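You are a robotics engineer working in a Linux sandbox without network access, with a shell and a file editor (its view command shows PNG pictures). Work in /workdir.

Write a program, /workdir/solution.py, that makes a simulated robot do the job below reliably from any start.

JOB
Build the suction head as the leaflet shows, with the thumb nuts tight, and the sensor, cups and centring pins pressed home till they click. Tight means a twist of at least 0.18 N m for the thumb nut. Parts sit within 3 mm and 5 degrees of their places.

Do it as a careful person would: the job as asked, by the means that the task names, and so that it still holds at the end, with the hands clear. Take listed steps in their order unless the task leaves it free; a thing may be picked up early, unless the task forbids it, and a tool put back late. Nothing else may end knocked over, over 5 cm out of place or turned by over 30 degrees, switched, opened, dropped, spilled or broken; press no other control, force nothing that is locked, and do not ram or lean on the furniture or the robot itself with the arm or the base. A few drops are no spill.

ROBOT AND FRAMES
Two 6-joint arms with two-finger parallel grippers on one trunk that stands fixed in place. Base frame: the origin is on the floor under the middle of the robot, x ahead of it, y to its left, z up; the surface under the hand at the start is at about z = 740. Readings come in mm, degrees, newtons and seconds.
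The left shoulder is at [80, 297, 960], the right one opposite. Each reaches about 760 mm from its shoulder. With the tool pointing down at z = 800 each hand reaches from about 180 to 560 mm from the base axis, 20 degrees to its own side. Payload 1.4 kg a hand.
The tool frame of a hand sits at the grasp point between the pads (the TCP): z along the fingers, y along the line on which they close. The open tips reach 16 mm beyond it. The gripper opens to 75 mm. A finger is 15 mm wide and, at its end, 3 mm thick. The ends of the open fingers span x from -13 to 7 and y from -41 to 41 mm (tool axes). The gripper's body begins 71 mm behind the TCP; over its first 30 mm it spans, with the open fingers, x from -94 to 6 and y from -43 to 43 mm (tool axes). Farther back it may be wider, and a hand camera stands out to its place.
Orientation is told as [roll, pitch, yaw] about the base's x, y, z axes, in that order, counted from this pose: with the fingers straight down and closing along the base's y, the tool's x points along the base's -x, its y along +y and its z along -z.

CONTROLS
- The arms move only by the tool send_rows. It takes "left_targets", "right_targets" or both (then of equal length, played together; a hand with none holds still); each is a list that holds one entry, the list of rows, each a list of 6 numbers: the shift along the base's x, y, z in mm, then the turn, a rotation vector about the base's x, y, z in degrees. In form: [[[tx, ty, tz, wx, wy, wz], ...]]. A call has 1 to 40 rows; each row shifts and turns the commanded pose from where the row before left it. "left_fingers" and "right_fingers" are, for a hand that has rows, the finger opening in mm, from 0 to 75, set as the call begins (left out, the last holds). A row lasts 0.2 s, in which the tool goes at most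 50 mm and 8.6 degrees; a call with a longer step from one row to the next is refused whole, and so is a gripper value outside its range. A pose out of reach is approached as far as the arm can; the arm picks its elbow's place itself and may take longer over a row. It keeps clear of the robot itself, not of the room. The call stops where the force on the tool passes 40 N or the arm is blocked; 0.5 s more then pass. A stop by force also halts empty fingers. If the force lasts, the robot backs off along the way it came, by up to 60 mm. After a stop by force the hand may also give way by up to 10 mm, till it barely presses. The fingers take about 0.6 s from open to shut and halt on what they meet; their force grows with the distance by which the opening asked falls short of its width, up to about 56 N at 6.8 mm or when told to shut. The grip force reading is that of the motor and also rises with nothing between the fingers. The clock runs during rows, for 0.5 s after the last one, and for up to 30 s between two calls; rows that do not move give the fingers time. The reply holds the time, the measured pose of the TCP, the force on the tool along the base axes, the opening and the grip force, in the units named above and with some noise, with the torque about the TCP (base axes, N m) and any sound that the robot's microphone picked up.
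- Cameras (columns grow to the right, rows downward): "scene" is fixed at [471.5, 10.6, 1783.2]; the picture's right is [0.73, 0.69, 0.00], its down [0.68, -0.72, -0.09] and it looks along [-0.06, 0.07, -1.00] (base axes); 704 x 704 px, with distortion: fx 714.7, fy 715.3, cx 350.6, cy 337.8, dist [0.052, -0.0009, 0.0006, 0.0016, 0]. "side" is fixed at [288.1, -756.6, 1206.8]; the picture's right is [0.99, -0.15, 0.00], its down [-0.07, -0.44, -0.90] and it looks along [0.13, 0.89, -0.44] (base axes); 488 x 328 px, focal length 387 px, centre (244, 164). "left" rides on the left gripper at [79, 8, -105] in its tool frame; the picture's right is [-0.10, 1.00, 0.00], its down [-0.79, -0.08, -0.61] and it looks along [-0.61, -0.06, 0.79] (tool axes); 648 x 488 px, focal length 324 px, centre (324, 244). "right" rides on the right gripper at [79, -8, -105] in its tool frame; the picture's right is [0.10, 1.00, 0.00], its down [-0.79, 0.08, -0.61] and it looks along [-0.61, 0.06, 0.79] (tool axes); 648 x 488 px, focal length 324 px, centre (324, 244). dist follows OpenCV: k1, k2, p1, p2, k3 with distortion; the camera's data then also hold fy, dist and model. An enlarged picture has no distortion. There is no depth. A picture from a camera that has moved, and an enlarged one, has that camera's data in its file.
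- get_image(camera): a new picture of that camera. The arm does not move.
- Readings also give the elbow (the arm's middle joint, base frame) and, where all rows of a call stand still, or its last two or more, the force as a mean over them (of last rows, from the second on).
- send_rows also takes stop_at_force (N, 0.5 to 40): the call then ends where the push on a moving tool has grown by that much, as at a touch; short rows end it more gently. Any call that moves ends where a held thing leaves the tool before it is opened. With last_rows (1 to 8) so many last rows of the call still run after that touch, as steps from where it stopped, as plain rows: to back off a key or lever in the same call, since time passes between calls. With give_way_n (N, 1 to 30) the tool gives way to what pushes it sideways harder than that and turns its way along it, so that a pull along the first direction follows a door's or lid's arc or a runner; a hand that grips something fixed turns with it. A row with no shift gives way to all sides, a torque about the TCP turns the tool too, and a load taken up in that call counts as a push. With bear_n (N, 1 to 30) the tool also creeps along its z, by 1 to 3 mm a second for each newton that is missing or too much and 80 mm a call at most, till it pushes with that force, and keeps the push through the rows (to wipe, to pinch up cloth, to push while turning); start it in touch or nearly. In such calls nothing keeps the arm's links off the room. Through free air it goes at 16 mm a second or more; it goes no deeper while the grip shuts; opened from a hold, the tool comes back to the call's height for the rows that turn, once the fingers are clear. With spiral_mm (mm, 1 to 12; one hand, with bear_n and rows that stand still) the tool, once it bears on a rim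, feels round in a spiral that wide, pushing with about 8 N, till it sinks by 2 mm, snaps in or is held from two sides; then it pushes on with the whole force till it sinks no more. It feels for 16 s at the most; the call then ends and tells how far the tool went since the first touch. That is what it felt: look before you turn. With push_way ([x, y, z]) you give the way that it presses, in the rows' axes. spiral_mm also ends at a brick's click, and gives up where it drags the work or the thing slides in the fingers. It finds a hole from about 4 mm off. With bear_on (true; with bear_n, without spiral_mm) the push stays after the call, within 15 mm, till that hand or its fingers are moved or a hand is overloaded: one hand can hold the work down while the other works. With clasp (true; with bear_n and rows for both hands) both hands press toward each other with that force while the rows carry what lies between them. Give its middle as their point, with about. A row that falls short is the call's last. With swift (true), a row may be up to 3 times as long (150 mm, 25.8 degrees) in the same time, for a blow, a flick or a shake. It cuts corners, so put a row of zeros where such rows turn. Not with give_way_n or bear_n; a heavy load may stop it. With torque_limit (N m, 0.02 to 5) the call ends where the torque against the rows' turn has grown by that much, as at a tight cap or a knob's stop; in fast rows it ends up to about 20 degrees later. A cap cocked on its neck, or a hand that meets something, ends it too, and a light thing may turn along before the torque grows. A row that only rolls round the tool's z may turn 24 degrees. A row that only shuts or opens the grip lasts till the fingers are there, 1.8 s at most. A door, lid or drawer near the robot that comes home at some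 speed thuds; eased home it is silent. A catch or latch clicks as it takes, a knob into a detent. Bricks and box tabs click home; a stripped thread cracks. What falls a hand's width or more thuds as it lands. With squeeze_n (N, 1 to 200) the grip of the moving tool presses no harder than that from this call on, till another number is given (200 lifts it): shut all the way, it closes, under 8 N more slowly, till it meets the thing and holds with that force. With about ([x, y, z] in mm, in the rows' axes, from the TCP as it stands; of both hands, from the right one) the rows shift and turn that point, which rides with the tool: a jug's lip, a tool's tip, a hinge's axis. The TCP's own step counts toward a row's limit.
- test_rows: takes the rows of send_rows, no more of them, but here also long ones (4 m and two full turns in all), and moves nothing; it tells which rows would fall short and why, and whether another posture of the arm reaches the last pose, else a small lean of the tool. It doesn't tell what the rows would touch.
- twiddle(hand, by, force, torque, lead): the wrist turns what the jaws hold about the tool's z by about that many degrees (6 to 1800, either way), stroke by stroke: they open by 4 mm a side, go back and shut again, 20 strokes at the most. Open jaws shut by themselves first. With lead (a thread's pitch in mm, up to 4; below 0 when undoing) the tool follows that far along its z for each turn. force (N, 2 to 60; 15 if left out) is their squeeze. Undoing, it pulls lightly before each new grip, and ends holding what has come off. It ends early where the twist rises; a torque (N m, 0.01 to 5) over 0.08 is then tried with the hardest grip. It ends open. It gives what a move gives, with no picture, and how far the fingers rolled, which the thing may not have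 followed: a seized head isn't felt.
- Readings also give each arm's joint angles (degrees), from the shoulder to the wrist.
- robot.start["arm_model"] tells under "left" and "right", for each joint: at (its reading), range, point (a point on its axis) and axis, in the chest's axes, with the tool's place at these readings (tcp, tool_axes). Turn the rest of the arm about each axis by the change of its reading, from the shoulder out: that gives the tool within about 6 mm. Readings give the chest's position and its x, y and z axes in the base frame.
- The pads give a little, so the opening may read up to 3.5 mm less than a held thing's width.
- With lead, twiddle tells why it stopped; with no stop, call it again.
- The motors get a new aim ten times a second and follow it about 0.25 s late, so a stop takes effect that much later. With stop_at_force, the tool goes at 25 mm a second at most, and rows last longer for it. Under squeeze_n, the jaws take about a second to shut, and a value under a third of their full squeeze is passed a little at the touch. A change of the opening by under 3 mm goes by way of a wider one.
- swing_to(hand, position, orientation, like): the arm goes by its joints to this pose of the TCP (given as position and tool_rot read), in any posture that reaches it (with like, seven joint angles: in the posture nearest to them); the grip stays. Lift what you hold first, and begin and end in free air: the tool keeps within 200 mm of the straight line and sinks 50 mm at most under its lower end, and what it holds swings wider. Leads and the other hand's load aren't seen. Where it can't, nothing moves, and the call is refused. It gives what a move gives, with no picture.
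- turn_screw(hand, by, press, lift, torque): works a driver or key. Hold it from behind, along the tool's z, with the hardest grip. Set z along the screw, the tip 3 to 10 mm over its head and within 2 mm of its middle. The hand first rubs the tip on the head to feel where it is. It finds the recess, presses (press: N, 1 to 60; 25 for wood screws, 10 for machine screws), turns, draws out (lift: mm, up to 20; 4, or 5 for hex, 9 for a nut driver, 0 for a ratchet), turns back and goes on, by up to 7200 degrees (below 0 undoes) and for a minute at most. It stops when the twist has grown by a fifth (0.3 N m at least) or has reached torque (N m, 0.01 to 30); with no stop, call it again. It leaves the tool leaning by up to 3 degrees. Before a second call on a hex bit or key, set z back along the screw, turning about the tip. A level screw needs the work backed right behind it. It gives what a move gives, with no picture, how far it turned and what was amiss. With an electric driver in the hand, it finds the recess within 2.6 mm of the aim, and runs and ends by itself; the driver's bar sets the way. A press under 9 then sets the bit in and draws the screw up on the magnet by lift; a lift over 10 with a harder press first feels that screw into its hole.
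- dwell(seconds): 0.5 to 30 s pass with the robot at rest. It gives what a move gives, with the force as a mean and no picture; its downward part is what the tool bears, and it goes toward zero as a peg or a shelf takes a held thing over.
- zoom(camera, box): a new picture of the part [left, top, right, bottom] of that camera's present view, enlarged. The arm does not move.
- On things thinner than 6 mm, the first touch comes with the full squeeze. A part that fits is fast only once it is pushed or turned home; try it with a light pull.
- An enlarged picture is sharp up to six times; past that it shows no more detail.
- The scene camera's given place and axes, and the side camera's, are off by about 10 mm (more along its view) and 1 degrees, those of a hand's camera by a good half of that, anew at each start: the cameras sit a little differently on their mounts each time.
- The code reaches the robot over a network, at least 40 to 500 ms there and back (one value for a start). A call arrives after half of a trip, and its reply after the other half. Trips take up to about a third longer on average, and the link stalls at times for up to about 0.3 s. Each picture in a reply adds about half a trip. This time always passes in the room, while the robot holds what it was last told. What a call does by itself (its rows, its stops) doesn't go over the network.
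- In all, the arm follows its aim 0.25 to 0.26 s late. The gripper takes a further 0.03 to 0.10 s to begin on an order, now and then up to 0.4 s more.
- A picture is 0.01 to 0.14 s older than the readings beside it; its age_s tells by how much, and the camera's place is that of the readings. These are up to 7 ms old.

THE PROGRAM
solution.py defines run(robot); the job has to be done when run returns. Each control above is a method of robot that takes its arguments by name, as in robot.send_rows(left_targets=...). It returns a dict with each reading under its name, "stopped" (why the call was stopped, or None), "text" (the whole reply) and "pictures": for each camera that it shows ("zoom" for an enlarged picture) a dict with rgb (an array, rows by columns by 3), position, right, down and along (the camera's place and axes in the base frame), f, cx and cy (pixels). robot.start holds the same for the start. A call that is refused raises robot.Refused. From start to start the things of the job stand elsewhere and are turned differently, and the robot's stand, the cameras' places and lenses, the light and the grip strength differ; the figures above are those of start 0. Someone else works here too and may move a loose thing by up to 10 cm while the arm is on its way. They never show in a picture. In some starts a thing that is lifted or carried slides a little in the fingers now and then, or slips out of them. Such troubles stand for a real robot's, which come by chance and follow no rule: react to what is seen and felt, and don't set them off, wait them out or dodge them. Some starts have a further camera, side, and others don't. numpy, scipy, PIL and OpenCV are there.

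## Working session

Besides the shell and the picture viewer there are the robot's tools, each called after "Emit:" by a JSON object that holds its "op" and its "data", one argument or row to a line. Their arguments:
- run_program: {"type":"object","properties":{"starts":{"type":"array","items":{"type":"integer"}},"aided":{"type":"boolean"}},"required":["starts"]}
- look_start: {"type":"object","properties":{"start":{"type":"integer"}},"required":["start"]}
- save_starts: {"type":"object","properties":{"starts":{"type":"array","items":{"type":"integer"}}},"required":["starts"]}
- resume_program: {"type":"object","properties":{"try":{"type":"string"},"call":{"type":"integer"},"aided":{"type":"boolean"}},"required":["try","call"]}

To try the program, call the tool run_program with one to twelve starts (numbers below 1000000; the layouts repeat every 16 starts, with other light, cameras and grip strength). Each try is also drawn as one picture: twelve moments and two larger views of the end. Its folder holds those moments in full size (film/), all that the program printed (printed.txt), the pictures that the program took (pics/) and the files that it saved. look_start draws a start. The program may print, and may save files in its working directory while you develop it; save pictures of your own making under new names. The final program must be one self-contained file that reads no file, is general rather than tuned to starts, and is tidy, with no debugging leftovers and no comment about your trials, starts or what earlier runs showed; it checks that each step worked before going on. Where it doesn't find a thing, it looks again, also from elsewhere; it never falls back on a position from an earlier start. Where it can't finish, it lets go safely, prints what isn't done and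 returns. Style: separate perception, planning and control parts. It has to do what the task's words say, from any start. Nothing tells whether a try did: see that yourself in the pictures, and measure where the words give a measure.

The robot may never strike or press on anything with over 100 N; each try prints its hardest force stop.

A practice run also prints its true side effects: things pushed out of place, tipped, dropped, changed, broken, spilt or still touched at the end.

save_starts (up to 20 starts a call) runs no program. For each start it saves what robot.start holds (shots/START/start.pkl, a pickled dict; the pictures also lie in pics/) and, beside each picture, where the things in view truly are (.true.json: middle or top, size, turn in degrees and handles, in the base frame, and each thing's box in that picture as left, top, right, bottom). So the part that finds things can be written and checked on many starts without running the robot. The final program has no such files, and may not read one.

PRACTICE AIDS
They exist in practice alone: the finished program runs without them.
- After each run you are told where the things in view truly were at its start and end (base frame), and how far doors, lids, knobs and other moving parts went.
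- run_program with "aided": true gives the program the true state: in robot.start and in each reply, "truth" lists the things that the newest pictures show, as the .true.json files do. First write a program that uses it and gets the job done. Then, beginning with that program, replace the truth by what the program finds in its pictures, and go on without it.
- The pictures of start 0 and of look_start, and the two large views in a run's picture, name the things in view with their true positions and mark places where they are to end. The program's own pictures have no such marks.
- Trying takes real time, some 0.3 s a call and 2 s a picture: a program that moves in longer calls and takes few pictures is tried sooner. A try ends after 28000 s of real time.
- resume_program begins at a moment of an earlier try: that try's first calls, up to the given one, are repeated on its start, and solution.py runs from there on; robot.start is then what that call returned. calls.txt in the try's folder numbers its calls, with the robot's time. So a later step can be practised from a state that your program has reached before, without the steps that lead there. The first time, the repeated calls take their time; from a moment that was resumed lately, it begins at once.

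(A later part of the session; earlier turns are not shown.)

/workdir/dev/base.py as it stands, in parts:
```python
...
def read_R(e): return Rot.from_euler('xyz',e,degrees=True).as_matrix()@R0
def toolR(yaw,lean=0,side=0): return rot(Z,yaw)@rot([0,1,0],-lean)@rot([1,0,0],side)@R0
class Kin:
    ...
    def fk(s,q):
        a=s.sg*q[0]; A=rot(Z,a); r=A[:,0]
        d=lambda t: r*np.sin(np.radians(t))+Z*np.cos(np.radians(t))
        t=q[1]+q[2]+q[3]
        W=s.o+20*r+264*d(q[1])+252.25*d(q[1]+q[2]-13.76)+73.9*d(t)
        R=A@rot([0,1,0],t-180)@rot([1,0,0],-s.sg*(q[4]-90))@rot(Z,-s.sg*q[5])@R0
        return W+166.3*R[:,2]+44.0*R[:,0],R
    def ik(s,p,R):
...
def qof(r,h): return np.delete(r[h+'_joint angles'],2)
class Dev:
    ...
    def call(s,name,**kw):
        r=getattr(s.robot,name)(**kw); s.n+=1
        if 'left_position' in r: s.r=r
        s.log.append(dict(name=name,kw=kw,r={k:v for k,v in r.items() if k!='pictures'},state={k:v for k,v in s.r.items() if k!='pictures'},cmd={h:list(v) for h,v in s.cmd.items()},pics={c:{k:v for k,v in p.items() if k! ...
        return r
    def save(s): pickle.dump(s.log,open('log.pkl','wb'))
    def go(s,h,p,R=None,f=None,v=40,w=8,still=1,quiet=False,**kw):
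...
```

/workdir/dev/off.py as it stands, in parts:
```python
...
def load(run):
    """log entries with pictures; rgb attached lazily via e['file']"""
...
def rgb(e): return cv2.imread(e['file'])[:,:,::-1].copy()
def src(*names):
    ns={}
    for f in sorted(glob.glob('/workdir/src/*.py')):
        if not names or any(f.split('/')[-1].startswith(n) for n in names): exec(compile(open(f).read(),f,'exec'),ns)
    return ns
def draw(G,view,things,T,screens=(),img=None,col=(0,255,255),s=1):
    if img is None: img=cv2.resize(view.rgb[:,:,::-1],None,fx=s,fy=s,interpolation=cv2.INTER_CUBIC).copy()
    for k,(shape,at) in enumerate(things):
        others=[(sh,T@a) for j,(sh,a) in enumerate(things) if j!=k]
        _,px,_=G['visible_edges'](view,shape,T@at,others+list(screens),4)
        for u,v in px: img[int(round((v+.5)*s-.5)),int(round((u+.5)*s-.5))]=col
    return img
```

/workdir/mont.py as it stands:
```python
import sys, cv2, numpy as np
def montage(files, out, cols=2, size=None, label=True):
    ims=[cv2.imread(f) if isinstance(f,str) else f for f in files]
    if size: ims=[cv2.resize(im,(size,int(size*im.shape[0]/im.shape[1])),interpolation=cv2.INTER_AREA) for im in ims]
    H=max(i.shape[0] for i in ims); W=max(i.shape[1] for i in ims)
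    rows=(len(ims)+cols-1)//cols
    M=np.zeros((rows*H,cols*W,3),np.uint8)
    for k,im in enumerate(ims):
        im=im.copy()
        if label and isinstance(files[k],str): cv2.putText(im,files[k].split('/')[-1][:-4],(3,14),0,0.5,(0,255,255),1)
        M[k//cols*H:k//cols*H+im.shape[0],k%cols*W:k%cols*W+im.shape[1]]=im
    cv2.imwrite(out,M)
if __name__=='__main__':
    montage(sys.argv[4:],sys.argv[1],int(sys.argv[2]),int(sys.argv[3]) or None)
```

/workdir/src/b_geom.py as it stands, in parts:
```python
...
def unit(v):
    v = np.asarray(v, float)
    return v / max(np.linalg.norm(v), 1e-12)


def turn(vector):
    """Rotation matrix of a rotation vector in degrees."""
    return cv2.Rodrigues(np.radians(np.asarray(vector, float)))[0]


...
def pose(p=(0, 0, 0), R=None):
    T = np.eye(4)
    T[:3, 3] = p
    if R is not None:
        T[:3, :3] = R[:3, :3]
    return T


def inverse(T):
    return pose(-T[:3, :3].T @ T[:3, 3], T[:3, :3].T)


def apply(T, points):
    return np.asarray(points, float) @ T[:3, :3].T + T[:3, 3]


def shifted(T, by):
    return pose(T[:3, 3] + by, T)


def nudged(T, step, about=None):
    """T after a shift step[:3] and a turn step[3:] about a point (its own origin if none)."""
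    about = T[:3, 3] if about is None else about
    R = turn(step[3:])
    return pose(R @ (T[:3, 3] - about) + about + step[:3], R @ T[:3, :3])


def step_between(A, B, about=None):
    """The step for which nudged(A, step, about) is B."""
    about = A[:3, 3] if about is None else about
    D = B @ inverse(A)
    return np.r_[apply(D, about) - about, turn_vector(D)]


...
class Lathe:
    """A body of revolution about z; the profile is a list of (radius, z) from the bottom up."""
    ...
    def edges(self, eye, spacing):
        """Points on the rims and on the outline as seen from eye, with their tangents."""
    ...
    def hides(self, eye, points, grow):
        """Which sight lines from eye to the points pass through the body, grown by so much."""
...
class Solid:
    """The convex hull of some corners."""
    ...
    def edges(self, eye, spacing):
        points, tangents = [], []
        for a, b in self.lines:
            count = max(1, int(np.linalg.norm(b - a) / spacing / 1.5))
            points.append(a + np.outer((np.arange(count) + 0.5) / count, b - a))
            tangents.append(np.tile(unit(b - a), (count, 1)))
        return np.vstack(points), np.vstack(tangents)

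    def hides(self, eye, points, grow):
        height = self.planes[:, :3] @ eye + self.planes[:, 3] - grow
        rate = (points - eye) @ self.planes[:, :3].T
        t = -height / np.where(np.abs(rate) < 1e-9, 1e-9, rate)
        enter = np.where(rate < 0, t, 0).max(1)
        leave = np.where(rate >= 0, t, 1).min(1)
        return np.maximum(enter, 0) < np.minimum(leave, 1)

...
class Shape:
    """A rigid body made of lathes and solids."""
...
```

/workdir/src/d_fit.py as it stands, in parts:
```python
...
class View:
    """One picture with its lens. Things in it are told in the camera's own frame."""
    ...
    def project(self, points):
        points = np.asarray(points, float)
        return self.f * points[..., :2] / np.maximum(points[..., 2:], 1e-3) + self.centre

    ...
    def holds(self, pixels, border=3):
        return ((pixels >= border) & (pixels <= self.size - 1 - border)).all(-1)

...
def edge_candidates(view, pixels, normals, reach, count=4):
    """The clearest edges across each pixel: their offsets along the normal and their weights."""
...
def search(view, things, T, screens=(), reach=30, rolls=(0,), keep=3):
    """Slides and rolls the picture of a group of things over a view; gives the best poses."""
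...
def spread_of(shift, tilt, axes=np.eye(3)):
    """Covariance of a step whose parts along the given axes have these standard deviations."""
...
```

View /workdir/v/a.png

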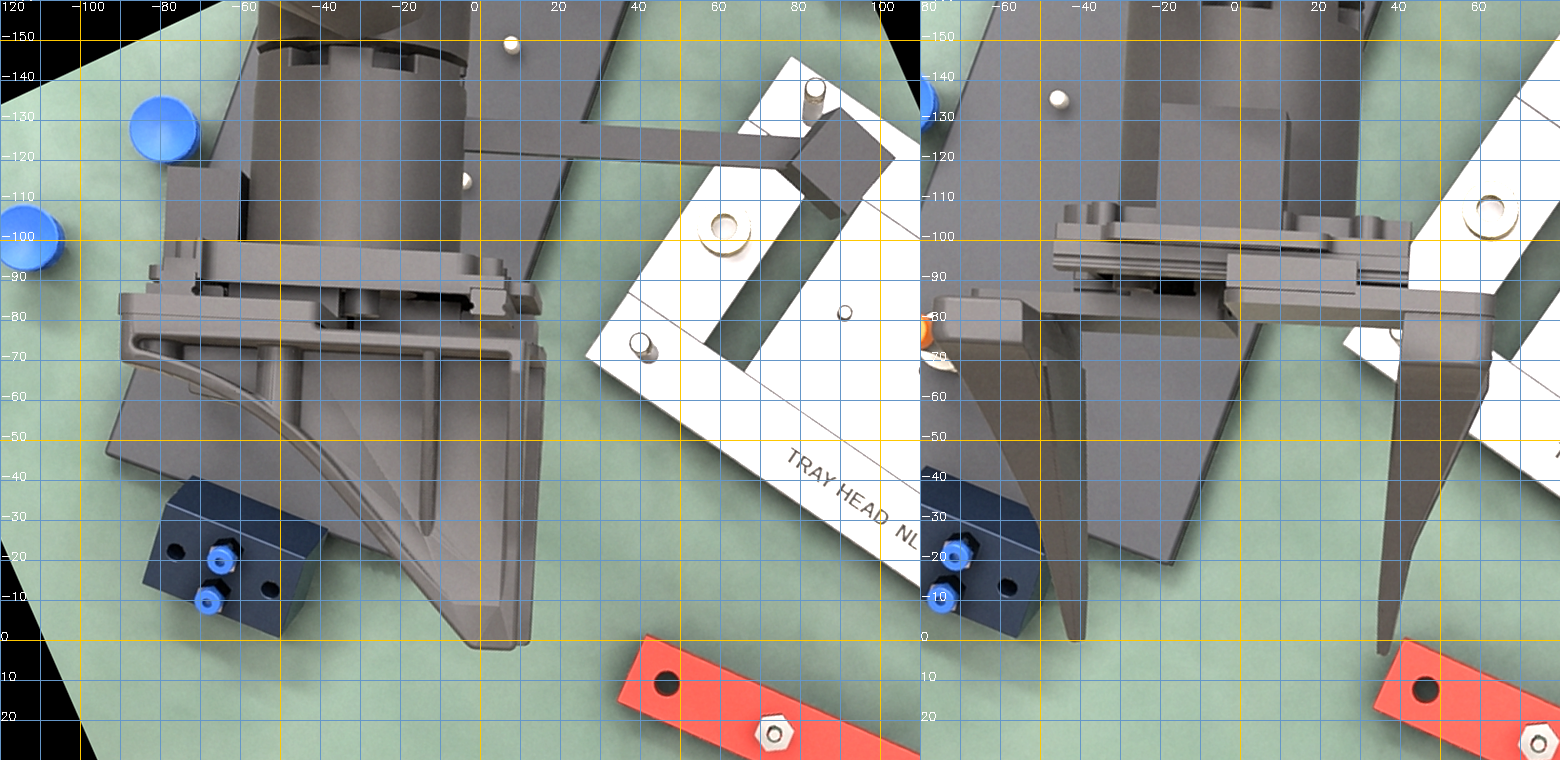

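View /workdir/v/b.png

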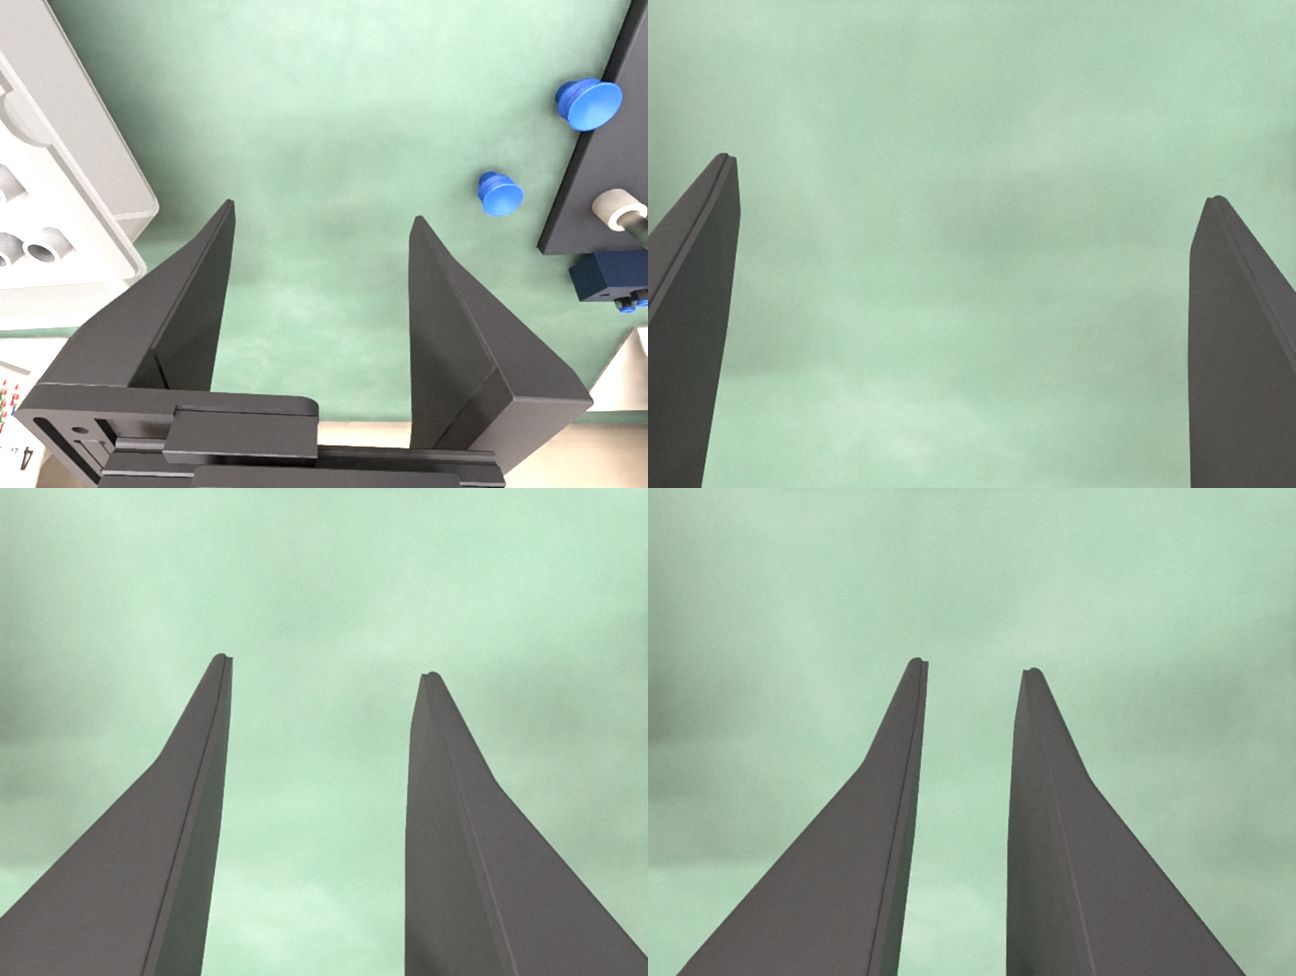

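```bash
cd /workdir && cat > dev/bundle.py <<'EOF'
"""fit shape dimensions + per-group poses to many views (dev only)"""
import numpy as np, math
def bundle(G,make,par,groups,free=None,reaches=(6,4,3,3,3),prior=3.0,quiet=False):
    """make(par,info)->[(shape,at)]; groups: dict(T,spread,views=[(view,info)],screens)"""
    globals().update({k:G[k] for k in ('inverse','apply','nudged','edge_candidates','step_between')})
    par=dict(par); free=free or list(par); n=len(free); p0=dict(par)
    for g in groups: g.setdefault('T0',g['T'].copy())
    for reach in reaches:
        H=np.zeros((n+6*len(groups),)*2); b=np.zeros(len(H)); sup=[]; res=[]
        cache={}
        for gi,g in enumerate(groups):
            T=g['T']; c=T[:3,3]; idx=np.r_[np.arange(n),n+6*gi+np.arange(6)]
            for view,info in g['views']:
                if info not in cache: cache[info]=[make(par,info)]+[make(dict(par,**{k:par[k]+1e-3}),info) for k in free]
                ms=cache[info]; things=ms[0]
                for k,(shape,at) in enumerate(things):
                    S=T@at; eye=inverse(S)[:3,3]; step=4*max(np.linalg.norm(eye-shape.middle),60)/view.f
                    loc,tan=shape.edges(eye,step); pts=apply(S,loc)
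                    keep=(pts[:,2]>25)&view.holds(view.project(pts))&~shape.hides(eye,loc)
                    for o,a in [(s,T@a) for j,(s,a) in enumerate(things) if j!=k]+list(g.get('screens',())):
                        B=inverse(a); keep&=~o.hides(B[:3,3],apply(B,pts),0.8)
                    if not keep.any(): continue
                    p=pts[keep]; px=view.project(p); al=view.project(p+0.01*tan[keep]@S[:3,:3].T)-px; al/=np.linalg.norm(al,axis=1,keepdims=True)+1e-12
                    nr=np.c_[-al[:,1],al[:,0]]
                    wh,wt=edge_candidates(view,px,nr,reach); sg=max(0.8,reach*0.3)
                    lk=wt*np.exp(-.5*(wh/sg)**2); tot=lk.sum(1); tr=tot/(tot+.15); miss=(lk*wh).sum(1)/(tot+1e-9)
                    sup.append(lk.max(1)); res.append(miss[tr>.6])
                    sl=np.c_[nr,-(p[:,:2]*nr).sum(1)/p[:,2]]*(view.f/p[:,2])[:,None]
                    Jp=[]
                    for m in ms[1:]:
                        sh2,at2=m[k]; l2,_=sh2.edges(eye,step)
                        if len(l2)!=len(loc): Jp.append(np.zeros(len(p))); continue
                        d=(apply(T@at2,l2[keep])-p)/1e-3; d[np.linalg.norm(d,axis=1)>5]=0
                        Jp.append((d*sl).sum(1))
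                    J=np.c_[np.array(Jp).T.reshape(len(p),n),sl,np.cross(p-c,sl)*math.pi/180]
                    Wt=J*(tr/4)[:,None]; H[np.ix_(idx,idx)]+=Wt.T@J; b[idx]+=Wt.T@miss
            Pi=np.linalg.inv(g['spread']); i6=idx[n:]; H[np.ix_(i6,i6)]+=Pi; b[i6]-=Pi@step_between(g['T0'],T)
        H[:n,:n]+=np.eye(n)/prior**2; b[:n]-=np.array([par[k]-p0[k] for k in free])/prior**2
        x=np.linalg.solve(H,b)
        for k,dx in zip(free,x): par[k]+=dx
        for gi,g in enumerate(groups): g['T']=nudged(g['T'],x[n+6*gi:n+6*gi+6])
    sd=np.sqrt(np.diag(np.linalg.inv(H))[:n])
    if not quiet: print('support %.2f rms %.2f'%(np.concatenate(sup).mean(),np.concatenate(res).std()),' '.join('%s=%.2f(%.2f)'%(k,par[k],s) for k,s in zip(free,sd)))
    return par
EOF
cat > dev/m_finger.py <<'EOF'
import sys; sys.path.insert(0,'/workdir/dev')
from off import *
from bundle import bundle
import base
G=src('a','b','d'); globals().update(G)
def make(p,gap):
    out=[]
    for s in(-1,1):
        # stations: z, front x, back x, inner y, outer y
        st=[(16,p['xf'],p['b0'],0,p['o0']),(p['z1'],p['xf'],p['b1'],p['i1'],p['o1']),(p['z2'],p['xf'],p['b2'],p['i2'],p['o2'])]
        sec=[[(f,s*i,z),(f,s*o,z),(b,s*i,z),(b,s*o,z)] for z,f,b,i,o in st]
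        A,B,C=np.array(sec,float)
        pcs=[Solid(np.r_[A,B],lines=[(A[1],B[1]),(A[2],B[2]),(A[0],A[1]),(A[0],A[2])]),Solid(np.r_[B,C],lines=[(B[1],C[1]),(B[2],B[2]*.5+C[2]*.5)])]
        out.append((Shape(*pcs),pose([0,s*(gap/2+p['g']),0])))
    return out
par=dict(xf=6.5,b0=-5.5,o0=2.8,z1=-9,b1=-26,i1=0.5,o1=7.5,z2=-48,b2=-62,i2=1.5,o2=23,g=0)
def mount(h):
    s=1 if h=='right' else -1
    r=unit([0.0972*s,0.9953,0]); a=unit([-0.6096,0.0595*s,0.7905]); d=np.cross(a,r)
    return pose([79.3,-7.75*s,-104.6],Rotation.from_matrix(np.c_[r,d,a]).as_matrix())
L,P=load('005_start0')
vs=[(View(dict(e['pic'],rgb=rgb(e))),e['state']['right_opening']) for e in P[-12:]]
T=inverse(mount('right'))
T=search(vs[0][0],make(par,75),T,reach=25,rolls=(-1,0,1))[0]
T=fit([vs[0][0]],make(par,75),T,spread_of(5,.6),reach=12).T
g=[dict(T=T,T0=inverse(mount('right')),spread=spread_of(5,.3),views=vs)]
par=bundle(G,make,par,g,free=[k for k in par if k not in('xf',)],reaches=(14,12,10,8,6,4,3,3,3))
print(step_between(mount('right'),inverse(g[0]['T'])).round(2))
for i in range(16):
    s=pickle.load(open(f'/workdir/shots/{i}/start.pkl','rb'))
    for h in('left','right'):
        v=View(s['pictures'][h]); T0=inverse(mount(h)); th=make(par,s[h+'_opening'])
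        f=max((fit([v],th,t,spread_of(5,.6),reach=8) for t in search(v,th,T0,reach=30,rolls=(-1,0,1))),key=lambda f:f.support)
        print(i,h,round(f.support,2),step_between(mount(h),inverse(f.T)).round(1),end=' | ' if h=='left' else '\n')
        if f.support>.5: g.append(dict(T=f.T,T0=T0,spread=spread_of(4,.5),views=[(v,s[h+'_opening'])]))
par=bundle(G,make,par,g,reaches=(4,3,3,3))
print(np.mean([step_between(inverse(x['T0']),inverse(x['T'])) for x in g],0).round(2),np.std([step_between(inverse(x['T0']),inverse(x['T'])) for x in g],0).round(2))
montage([draw(G,vs[k][0],make(par,vs[k][1]),g[0]['T']) for k in(0,7)],'/workdir/v/a.png',2)
EOF
python3 dev/m_finger.py
```

```text
support 0.68 rms 0.60 b0=-6.27(0.30) o0=2.81(0.08) z1=-10.82(0.33) b1=-29.66(0.57) i1=0.80(0.09) o1=7.39(0.10) z2=-47.44(2.52) b2=-62.71(2.56) i2=3.81(0.48) o2=22.37(1.04) g=-0.14(0.04)
[-4.3   0.38  6.82  0.11  0.17  0.13]
0 left 0.9 [-0.4 -0.5  5.4 -0.1  1.   0.2] | 0 right 0.85 [-4.   0.   7.5 -0.1 -0.2  0.1]
1 left 0.92 [-0.1 -0.3 -0.8 -0.3 -0.1 -0.8] | 1 right 0.71 [ 3.4 -0.4 -6.2 -2.2  2.5 -2. ]
2 left 0.86 [-0.6 -0.4  3.8 -0.1  0.8  1.6] | 2 right 0.48 [-4.1  1.9  8.3  1.3 -1.8  0.2]
3 left 0.9 [ 2.5  0.6 -8.6  0.   0.5 -0.7] | 3 right 0.91 [-2.6 -0.4  4.2  0.1 -0.2  0.6]
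4 left 0.92 [ 0.4 -0.7 -2.7 -0.3  0.8  0.2] | 4 right 0.6 [-1.6  0.3 -1.  -1.2 -1.5 -1.5]
5 left 0.77 [-3.2 -0.1 -1.1 -0.1 -0.6 -0.5] | 5 right 0.79 [-0.4 -0.4 -2.2  0.8 -0.6  1.1]
6 left 0.75 [-4.4  0.1  5.7 -1.1 -0.1 -1. ] | 6 right 0.81 [ 3.5 -1.3 -4.6  0.   1.4 -0.2]
7 left 0.93 [ 2.2  0.5 -2.2  0.1  0.5  0.2] | 7 right 0.9 [-0.2  0.3  3.2 -0.6  0.8 -0.7]
8 left 0.48 [-4.2 -1.6  7.8 -1.6 -2.4 -0.2] | 8 right 0.82 [-0.  -1.8  0.3  1.1  0.7  1.2]
9 left 0.85 [-1.1 -2.3  9.2 -0.1  0.7  0.4] | 9 right 0.87 [  2.6  -0.7 -10.7  -0.4   0.4  -1.1]
10 left 0.85 [ 1.9 -1.  -4.7  1.   0.   0.2] | 10 right 0.63 [-1.4  0.8  5.7  3.3  2.2  2.2]
11 left 0.82 [  2.   -0.8 -12.5  -0.3  -0.1  -0.3] | 11 right 0.69 [ 4.2 -1.1 -7.6 -1.3  2.6 -1.3]
12 left 0.82 [-4.3 -0.7  4.2 -0.2  0.6 -0.1] | 12 right 0.9 [ 1.7 -0.4 -9.3  0.4  0.   0.8]
13 left 0.92 [-1.5 -0.4  3.6 -0.2  0.5  0.2] | 13 right 0.79 [-4.   0.   1.5  0.1 -0.7  0.5]
14 left 0.52 [-0.2 -0.3  1.2 -1.6  0.3 -1.2] | 14 right 0.6 [-4.9  0.1  3.3 -0.5 -1.5 -0.2]
15 left 0.81 [-4.4 -0.7  3.5  0.4 -0.8  0.2] | 15 right 0.76 [ 0.7  1.8 -0.4 -1.5  0.3 -2. ]
support 0.84 rms 0.37 xf=6.09(0.66) b0=-6.16(0.70) o0=2.87(0.07) z1=-10.71(0.26) b1=-28.84(0.78) i1=0.67(0.08) o1=7.65(0.08) z2=-46.20(1.62) b2=-63.49(2.13) i2=3.95(0.42) o2=22.53(0.68) g=-0.08(0.04)
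[-0.02  0.07  0.25 -0.05 -0.01 -0.02] [3.82 3.5  5.57 0.23 0.18 0.16]
```

View /workdir/v/a.png

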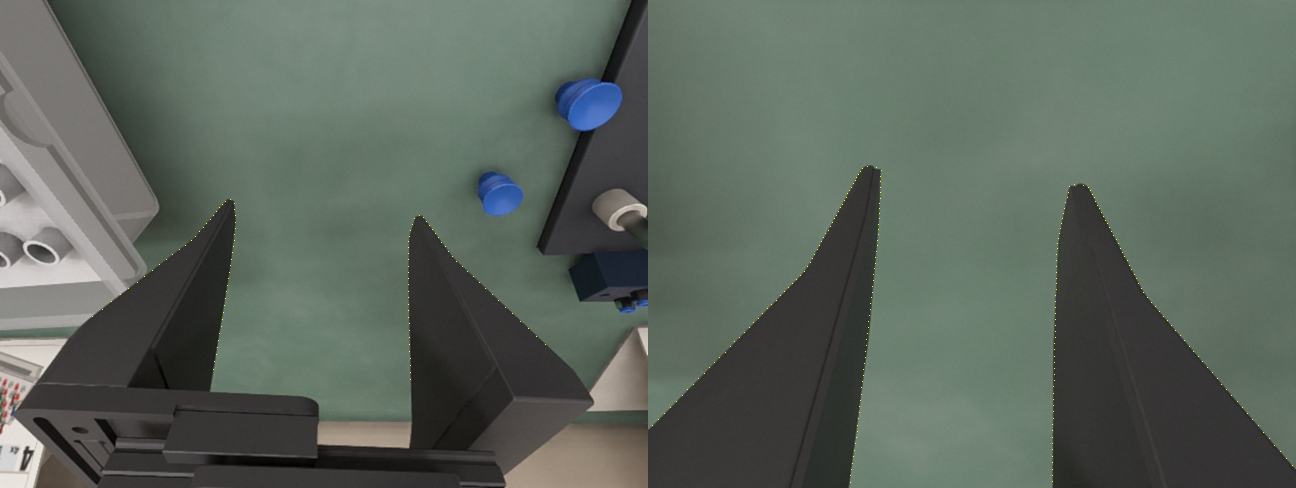

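```bash
cd /workdir && cat > dev/common.py <<'EOF'
import sys; sys.path.insert(0,'/workdir/dev')
from off import *
from bundle import bundle
import base
G=src('a','b','d'); globals().update(G)
def fingers(gap):
    out=[]
    for s in(-1,1):
        st=[(16,6.3,-6.1,0,2.85),(-10.7,6.3,-28.8,.7,7.6),(-46.5,6.3,-63.5,3.9,22.5)]
        sec=[[(f,s*i,z),(f,s*o,z),(b,s*i,z),(b,s*o,z)] for z,f,b,i,o in st]
        A,B,C=np.array(sec,float)
        pcs=[Solid(np.r_[A,B],lines=[(A[1],B[1]),(A[2],B[2]),(A[0],A[1]),(A[0],A[2])]),Solid(np.r_[B,C],lines=[(B[1],C[1]),(B[2],B[2]*.5+C[2]*.5)]),box((-95,7),(s*4,s*24),(-70,-46.5),drawn=False)]
        out.append((Shape(*pcs),pose([0,s*(gap/2-.1),0])))
    out.append((Shape(box((-95,7),(-43,43),(-100,-62))),np.eye(4)))
    return out
def mount(h):
    s=1 if h=='right' else -1
    r=unit([0.0972*s,0.9953,0]); a=unit([-0.6096,0.0595*s,0.7905]); d=np.cross(a,r)
    return pose([79.3,-7.75*s,-104.6],Rotation.from_matrix(np.c_[r,d,a]).as_matrix())
def V(e): return View(dict(e['pic'],rgb=rgb(e)))
def calib(P,h):
    T0=inverse(mount(h)); vs=[V(e) for e in P if e['cam']==h and e['pic']['f']<330][:6]; th=fingers(75)[:2]
    c=[shifted(T0,[x,y,0]) for x in(-6,0,6) for y in(-6,0,6)]
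    f=max((fit(vs[:2],th,t,spread_of(5,.4),reach=10) for t in c),key=lambda f:f.support)
    return fit(vs,th,f.T,spread_of(5,.4),reach=4).T
def truth(s):
    th={}
    for f in glob.glob(f'/workdir/shots/{s}/pics/*.true.json'):
        for t in json.load(open(f))['things']: th[(t['name'],tuple(t['centre']))]=t
    return list(th.values())
def find(s,name): return [t for t in truth(s) if t['name']==name]
def at(t): return pose(t['centre'][:2]+[t['foot_top_z'][0]],turn(t['yaw']*Z))
EOF
cat > dev/m_frame.py <<'EOF'
from common import *
def frame(p,info=None):
    t=p['t']; b=p['b']; y=p['wy']
    P=[box((-120,120),(y,70),(b,t)),box((-120,120),(-70,-y),(b,t)),box((-120,p['w0']),(-y,y),(b,t)),box((p['w1'],p['w2']),(-y,y),(b,t)),box((p['w3'],120),(-y,y),(b,t))]
    P+=[Lathe([(p['sr'],t),(p['sr'],89),(p['sr']-1,90)],(x*p['sx'],y*p['sy'],0),smooth=(1,)) for x in(-1,1) for y in(-1,1)]
    P+=[Lathe([(p['br'],t),(p['br'],p['bh'])],(x*p['bx'],0,0),rings=[(p['bi'],p['bh'])]) for x in(-1,1)]
    P+=[Lathe([(p['cr'],t),(p['cr'],p['ch'])],(p['cx'],0,0),rings=[(p['ci'],p['ch'])])]+[Lathe([(p['dr'],t),(p['dr'],p['dh']-1),(p['dr']-1,p['dh'])],(x,0,0),smooth=(1,)) for x in(p['d0'],p['d1'])]
    return [(Shape(*P),np.eye(4))]
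par=dict(t=13,b=6,wy=40,w0=-86,w1=-66,w2=60,w3=85,sr=4,sx=100,sy=55,br=10,bh=31,bx=103,bi=5.3,cr=11,ch=31,cx=37.5,ci=6.3,dr=3,dh=24,d0=-47,d1=-9)
groups=[]; F=frame(par)
for s in(0,14,15):
    L,P=load(f'004_start{s}'); W=at(find(s,'suction head frame')[0])
    for h in('right','left'):
        M=calib(P,h); sc=[(a,M@b) for a,b in fingers(75)]
        for e in [e for e in P if e['cam']==h and e['pic']['f']<330][:14]:
            v=V(e); T=inverse(v.told)@W
            f=max((fit([v],F,t,spread_of(15,5),sc,reach=12,rounds=4) for t in search(v,F,T,sc,reach=45,rolls=(-6,-3,0,3,6))),key=lambda s:s.support)
            if f.support<.4: print('low',s,h,e['file'],f.support); continue
            groups.append(dict(T=f.T,spread=spread_of(15,5),views=[(v,0)],screens=sc,s=s,h=h,M=M,st=e['state'],W=W,file=e['file']))
par=bundle(G,frame,par,groups,reaches=(10,8,6,5,4,3,3,3))
pickle.dump([{k:v for k,v in g.items() if k not in('views','screens')} for g in groups],open('/workdir/dev/calib.pkl','wb'))
montage([draw(G,g['views'][0][0],frame(par),g['T'],g['screens'],s=2)[:600] for g in groups[20:23:2]],'/workdir/v/a.png',1)
EOF
cd dev && time python3 m_frame.py
```

```text
support 0.78 rms 0.42 t=13.56(0.07) b=6.83(0.10) wy=40.09(0.02) w0=-85.12(0.06) w1=-66.19(0.05) w2=60.13(0.06) w3=85.04(0.06) sr=3.83(0.01) sx=100.24(0.03) sy=55.19(0.03) br=9.76(0.03) bh=33.72(0.08) bx=102.76(0.04) bi=4.89(0.05) cr=10.70(0.03) ch=33.58(0.10) cx=38.11(0.05) ci=6.02(0.07) dr=2.75(0.03) dh=25.79(0.12) d0=-47.05(0.07) d1=-9.01(0.08)
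real	1m23.636s
user	1m19.553s
sys	0m4.314s
```

View /workdir/v/a.png

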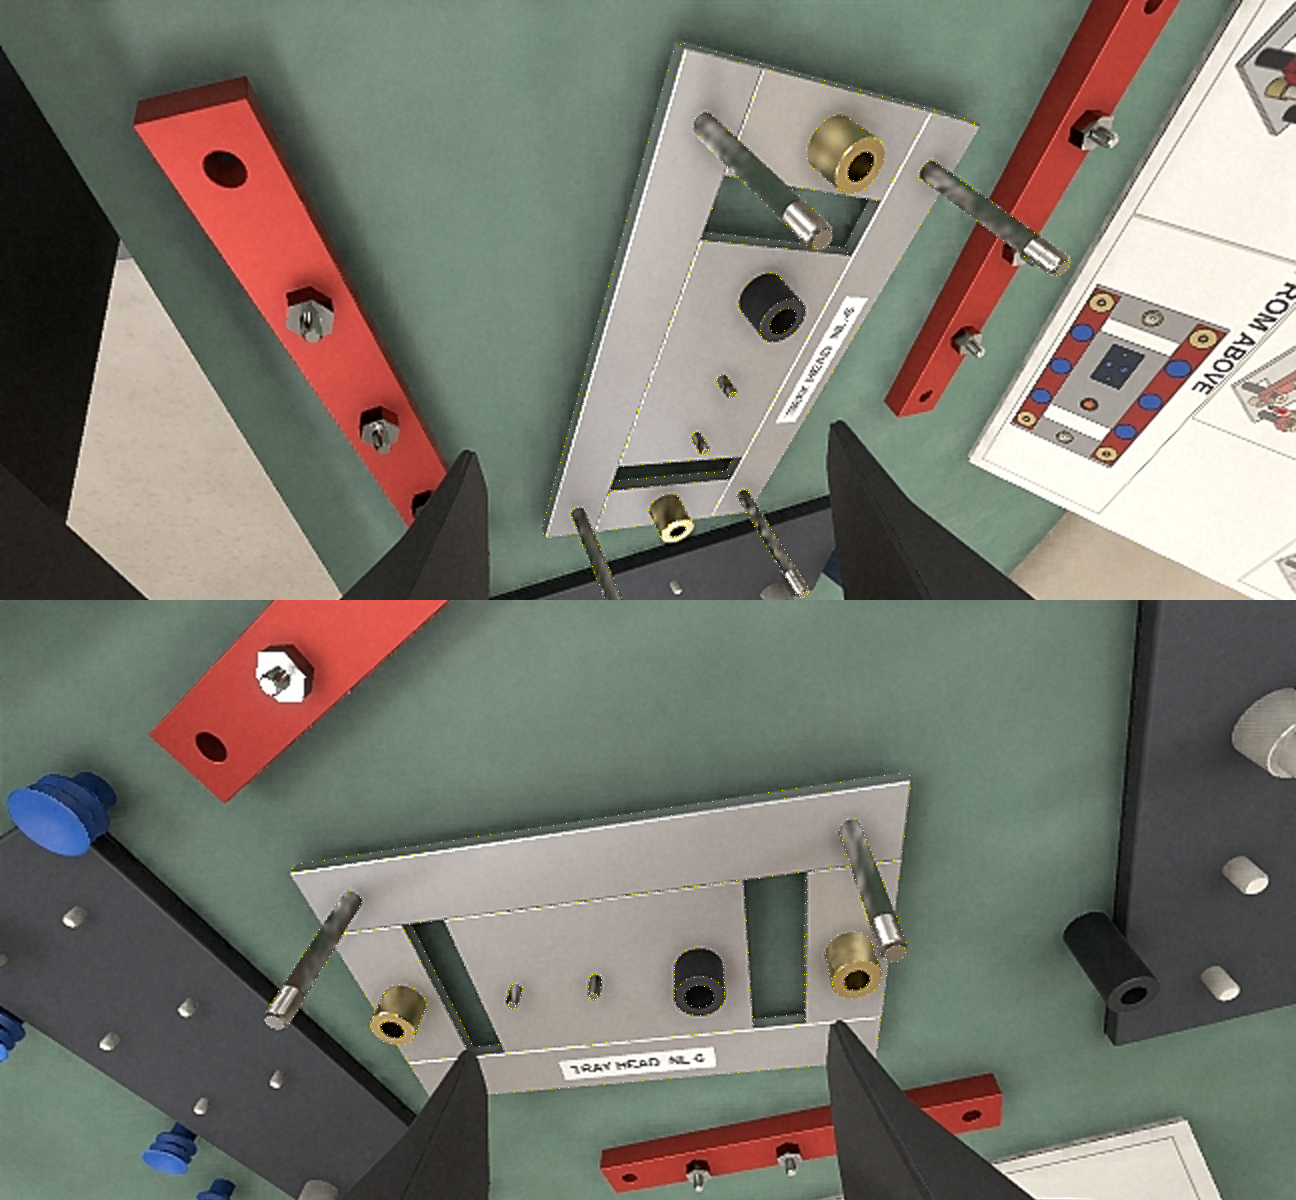

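```bash
cd /workdir/dev && cat > m_arm.py <<'EOF'
from common import *
from scipy.optimize import least_squares
np.set_printoptions(suppress=True,linewidth=170,precision=2)
C=pickle.load(open('calib.pkl','rb'))
for s in(0,14,15):
  for h in('right','left'):
    k=base.Kin(h); gs=[g for g in C if g['s']==s and g['h']==h]
    Q=np.array([base.qof(g['st'],h) for g in gs]); TT=[g['W']@inverse(g['T'])@g['M'] for g in gs]
    RD=[pose(g['st'][h+'_position'],base.read_R(g['st'][h+'_tool_rot'])) for g in gs]
    E=np.array([step_between(a,b) for a,b in zip(RD,TT)])
    El=np.array([np.r_[a[:3,:3].T@e[:3],a[:3,:3].T@e[3:]] for a,e in zip(RD,E)])
    print(s,h,'base err mean',E.mean(0),'sd',E.std(0)); 
    D=np.array([k.ik(t[:3,3],t[:3,:3])-q for t,q in zip(TT,Q) if k.ik(t[:3,3],t[:3,:3]) is not None])
    print('    joint err mean',D.mean(0),'sd',D.std(0))
    def res(x,mode):
        out=[]
        for q,t in zip(Q,TT):
            d=x[:6].copy()
            if mode>=1: 
                p,R=k.fk(q); r=np.hypot(*(p-k.o)[:2])/400
                d[1]+=x[18]*(r-1); d[2]+=x[19]*(np.sin(np.radians(q[1]+q[2]))-1); d[3]+=x[20]*np.sin(np.radians(q[1]+q[2]+q[3]))
            p,R=k.fk(q+d); T=pose(p,R)
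            T=nudged(T,x[6:12],np.array([450,50,740.]))@nudged(np.eye(4),x[12:18])
            out.append(step_between(T,t)*[1,1,1,3,3,3])
        return np.r_[np.ravel(out),x[:6]/10,x[6:12]/[2,2,2,.2,.2,1],x[12:18]/[3,3,3,1,1,1],x[18:]/10]
    for mode in(0,1):
        r=least_squares(res,np.zeros(21),args=(mode,))
        print('    mode',mode,'rms',(r.fun[:6*len(Q)].reshape(-1,6)/[1,1,1,3,3,3]).std(0),'dq',r.x[:6],'base',r.x[6:12],'tool',r.x[12:18],r.x[18:])
EOF
python3 m_arm.py
```

```text
0 right base err mean [-0.63  6.16  4.44 -1.72 -4.48  1.71] sd [0.96 1.99 2.62 0.46 0.3  0.66]
    joint err mean [ 2.59 -1.17  1.07 -1.83  4.55 -0.26] sd [0.28 0.38 0.63 0.58 0.41 0.2 ]
    mode 0 rms [0.63 0.67 0.55 0.11 0.16 0.17] dq [ 1.77  0.23  0.06 -1.99  3.65 -2.06] base [-3.32 -2.17  1.83 -0.15 -0.21 -1.16] tool [-0.27 -0.13 -2.92  0.24 -0.31 -0.01] [0. 0. 0.]
    mode 1 rms [0.63 0.62 0.51 0.12 0.19 0.17] dq [ 1.84 -0.06  0.06 -1.83  3.74 -2.02] base [-3.05 -1.94  1.4  -0.1  -0.19 -1.16] tool [-0.43 -0.2  -1.7   0.19 -0.26 -0.  ] [ 0.66 -0.49  0.16]
0 left base err mean [-3.77  0.86  1.85 -0.26 -1.27  4.47] sd [1.77 1.82 2.61 0.92 0.49 0.18]
    joint err mean [ 0.41 -1.86  2.02 -1.4   1.2   4.84] sd [0.21 0.42 1.36 1.29 0.19 0.25]
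    mode 0 rms [0.45 1.07 2.22 0.38 0.28 0.15] dq [ 0.13  0.39  0.7  -1.8   0.92  4.55] base [-2.71  1.71  0.28  0.28 -0.32  0.04] tool [ 0.91 -0.03 -6.68 -0.04 -0.38 -0.04] [0. 0. 0.]
    mode 1 rms [0.54 0.93 1.99 0.4  0.36 0.17] dq [ 0.29 -0.03  0.6  -1.24  1.14  4.55] base [-1.34  0.78 -1.08  0.09 -0.27  0.13] tool [ 0.61  0.25 -4.84  0.03 -0.31 -0.07] [ 1.93 -1.43  0.18]
14 right base err mean [ 2.58 -7.88 -3.6  -3.25  0.67  1.7 ] sd [3.47 2.38 4.19 0.57 0.6  0.13]
    joint err mean [-0.28  2.16 -2.99  3.53  1.42 -2.4 ] sd [0.28 0.81 1.42 1.14 0.25 0.26]
    mode 0 rms [2.22 1.95 2.86 0.48 0.52 0.26] dq [-0.56  2.99 -3.36  3.57  0.81 -2.37] base [ 0.65  0.5   0.55 -0.19 -0.19  0.16] tool [ 1.53  0.48 -3.96  0.51 -0.37 -0.06] [0. 0. 0.]
    mode 1 rms [2.04 1.8  2.54 0.48 0.5  0.27] dq [-0.37  2.1  -4.02  4.28  1.03 -2.34] base [ 0.73  0.6  -0.94  0.02 -0.11  0.09] tool [ 1.19 -0.1  -0.5   0.44 -0.2  -0.01] [ 2.91 -4.76 -0.07]
14 left base err mean [ 0.27  0.72  1.03  1.11 -0.17 -3.05] sd [1.58 1.53 0.5  0.73 0.4  0.23]
    joint err mean [ 0.39 -0.03 -0.15  0.47  0.5  -2.97] sd [0.17 0.17 0.22 0.24 0.23 0.13]
    mode 0 rms [0.45 0.83 0.34 0.16 0.17 0.14] dq [-0.04 -0.1   0.91 -0.38  0.03 -3.56] base [ 2.68 -1.82 -0.28  0.18 -0.07  0.21] tool [-0.2   0.58 -3.92 -0.22 -0.02 -0.01] [0. 0. 0.]
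    mode 1 rms [0.38 0.85 0.29 0.15 0.13 0.14] dq [-0.07 -0.21  0.74 -0.19  0.04 -3.65] base [ 2.56 -1.79 -0.14  0.17 -0.05  0.28] tool [-0.24  0.41 -2.31 -0.23 -0.05  0.  ] [-0.13  0.62  0.86]
15 right base err mean [ 3.12 -6.13  1.61 -2.79 -0.67 -0.22] sd [0.89 1.04 1.9  0.24 0.47 0.4 ]
    joint err mean [ 0.12  0.89 -1.62  2.33  2.46 -0.17] sd [0.22 0.28 0.51 0.3  0.23 0.12]
    mode 0 rms [0.6  0.72 0.58 0.11 0.13 0.14] dq [0.37 0.06 0.04 1.5  2.57 0.53] base [ 3.14  2.59 -0.04 -0.09  0.09  0.47] tool [-0.51 -0.05 -1.7   0.07 -0.09  0.01] [0. 0. 0.]
    mode 1 rms [0.63 0.66 0.54 0.13 0.11 0.14] dq [ 0.37  0.13 -0.56  1.8   2.59  0.52] base [ 2.53  2.04  0.03 -0.08  0.08  0.46] tool [-0.49 -0.07 -0.08  0.04 -0.09  0.01] [ 0.11 -1.    0.62]
15 left base err mean [-3.73 -2.72  1.18 -1.78 -0.69  0.22] sd [1.51 1.03 1.45 0.25 0.33 0.36]
    joint err mean [ 0.26 -2.    1.93 -1.52 -1.05  0.55] sd [0.35 0.19 0.71 0.88 0.33 0.22]
    mode 0 rms [0.42 0.86 0.63 0.19 0.17 0.18] dq [-0.33  0.3   0.63 -2.06 -1.5  -0.54] base [-4.47  2.48  0.88  0.12 -0.3   0.56] tool [ 0.16  0.15 -5.33 -0.08 -0.24 -0.01] [0. 0. 0.]
    mode 1 rms [0.45 0.71 0.56 0.11 0.15 0.19] dq [-0.26 -0.07  0.57 -1.52 -1.34 -0.61] base [-3.59  1.85  0.62 -0.   -0.2   0.67] tool [-0.12  0.3  -2.17 -0.06 -0.22 -0.02] [ 1.46 -0.3   1.14]
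```

```bash
cd /workdir/dev && cat > m_arm.py <<'EOF'
from common import *
from scipy.optimize import least_squares
np.set_printoptions(suppress=True,linewidth=170,precision=2)
C=pickle.load(open('calib.pkl','rb'))
for s in(0,14,15):
  L,P=load(f'004_start{s}'); byf={e['file']:e for e in P}
  for h in('right','left'):
    k=base.Kin(h); gs=[g for g in C if g['s']==s and g['h']==h]
    Q=np.array([base.qof(g['st'],h) for g in gs]); TT=[g['W']@inverse(g['T'])@g['M'] for g in gs]
    QC=np.array([k.ik(*byf[g['file']]['cmd'][h]) for g in gs]); Qp=np.vstack([Q[0],Q[:-1]])
    def res(x,mode):
        out=[]
        for q,t,qp in zip(Q,TT,Qp):
            d=x[:6].copy()
            p,R=k.fk(q); r=np.hypot(*(p-k.o)[:2])/400
            d[1]+=x[18]*(r-1); d[2]+=x[19]*(np.sin(np.radians(q[1]+q[2]))-1); d[3]+=x[20]*np.sin(np.radians(q[1]+q[2]+q[3]))
            if mode: d+=x[21:27]*np.sign(q-qp)
            p,R=k.fk(q+d); T=pose(p,R)
            T=nudged(T,x[6:12],np.array([450,50,740.]))@nudged(np.eye(4),x[12:18])
            out.append(step_between(T,t)*[1,1,1,3,3,3])
        return np.r_[np.ravel(out),x[:6]/10,x[6:12]/[4,4,4,.2,.2,1],x[12:18]/[3,3,3,1,1,1],x[18:]/10]
    for mode in(0,1):
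        r=least_squares(res,np.zeros(27),args=(mode,),loss='soft_l1')
        E=(r.fun[:6*len(Q)].reshape(-1,6)/[1,1,1,3,3,3])
        print(s,h,mode,np.linalg.norm(E[:,:3],axis=1).round(1),r.x[21:])
    print('   lag rms',(QC-Q).std(0))
EOF
python3 m_arm.py
```

```text
0 right 0 [0.3 0.7 1.2 1.2 1.  0.8 0.8 0.9 1.1 1.7 0.7 0.9 0.9 0.6] [0. 0. 0. 0. 0. 0.]
0 right 1 [0.4 0.6 0.7 0.1 0.7 1.2 0.2 0.6 0.2 0.6 0.8 0.3 0.3 0.6] [-0.14 -0.   -0.02 -0.   -0.04 -0.06]
   lag rms [0.22 0.85 0.82 0.51 0.38 0.49]
0 left 0 [1.1 1.2 0.6 1.  1.6 0.9 0.2 1.4 1.4 8.5 1.1 0.9 1.1 1.1] [0. 0. 0. 0. 0. 0.]
0 left 1 [0.9 0.5 0.4 0.9 1.  0.3 0.5 0.7 1.5 8.7 0.9 0.8 0.6 0.7] [-0.13 -0.06 -0.01  0.03 -0.06 -0.03]
   lag rms [0.34 0.6  0.55 0.44 0.4  0.36]
14 right 0 [ 2.4  2.8  1.   1.2  1.7  0.4  1.3  1.3 12.8  6.   3.3  1.2  2.4  1.1] [0. 0. 0. 0. 0. 0.]
14 right 1 [ 2.   1.2  0.9  1.5  1.2  1.5  1.4  0.8 11.5  5.9  3.2  1.   2.   0.8] [-0.23 -0.02  0.03  0.1  -0.06  0.01]
   lag rms [0.22 0.94 0.75 0.51 0.39 0.37]
14 left 0 [0.7 1.7 1.  0.4 0.6 0.5 0.8 0.7 0.9 0.8 0.6 0.7 1.6 1.2] [0. 0. 0. 0. 0. 0.]
14 left 1 [0.9 0.7 0.1 0.4 0.4 0.6 0.8 0.4 0.7 0.4 0.2 0.3 0.5 0.4] [-0.15 -0.01  0.04  0.   -0.08 -0.04]
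   lag rms [0.25 0.76 0.76 0.53 0.35 0.52]
15 right 0 [0.4 0.4 1.3 0.8 0.6 1.  0.5 1.8 1.3 1.5 1.  1.  0.7 0.8] [0. 0. 0. 0. 0. 0.]
15 right 1 [0.4 0.5 1.2 0.3 0.4 1.  0.2 1.1 1.8 0.8 0.4 0.7 0.2 0.8] [-0.15 -0.   -0.02  0.02 -0.12 -0.04]
   lag rms [0.29 0.73 0.74 0.37 0.38 0.43]
15 left 0 [1.  1.3 0.4 1.4 0.9 0.5 0.2 1.1 0.6 0.8 1.4 1.  1.2 1.2] [0. 0. 0. 0. 0. 0.]
15 left 1 [0.7 0.3 0.3 0.6 0.5 0.6 0.3 0.3 0.5 0.6 1.2 1.  0.6 0.5] [-0.16  0.   -0.01 -0.06 -0.1  -0.  ]
   lag rms [0.37 0.63 0.56 0.29 0.36 0.48]
```

```bash
cd /workdir && cat > dev/e3.py <<'EOF'
def run(robot):
    d=Dev(robot)
    d.go('left',[200,450,940],toolR(30),quiet=True)
    h='right'; k=d.kin[h]
    d.go(h,[330,-150,930],toolR(20),quiet=True)
    d.go(h,[430,-100,890],toolR(25),quiet=True)
    q0=k.ik(*d.cmd[h])
    seq=list(np.arange(1,9)*.3)+list(2.4-np.arange(1,17)*.3)+list(-2.4+np.arange(1,9)*.3)
    for s in seq:
        d.go(h,*k.fk(q0+s*np.array([1,1,1,-1,1,1])),quiet=True,still=0)
    for s in (2,-2,2,0,-1,1,0):
        d.go(h,*k.fk(q0+s*np.array([1,1,1,-1,1,1])),quiet=True,still=0)
        d.call('dwell',seconds=1)
    for s in (2,-2,2,0,-1,1,0):
        d.go(h,*k.fk(q0+s*np.array([1,1,1,-1,1,1])),quiet=True,still=0,v=4,w=0.5)
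    d.save()
EOF
cat dev/base.py dev/e3.py > solution.py
```

```text
(no output)
```

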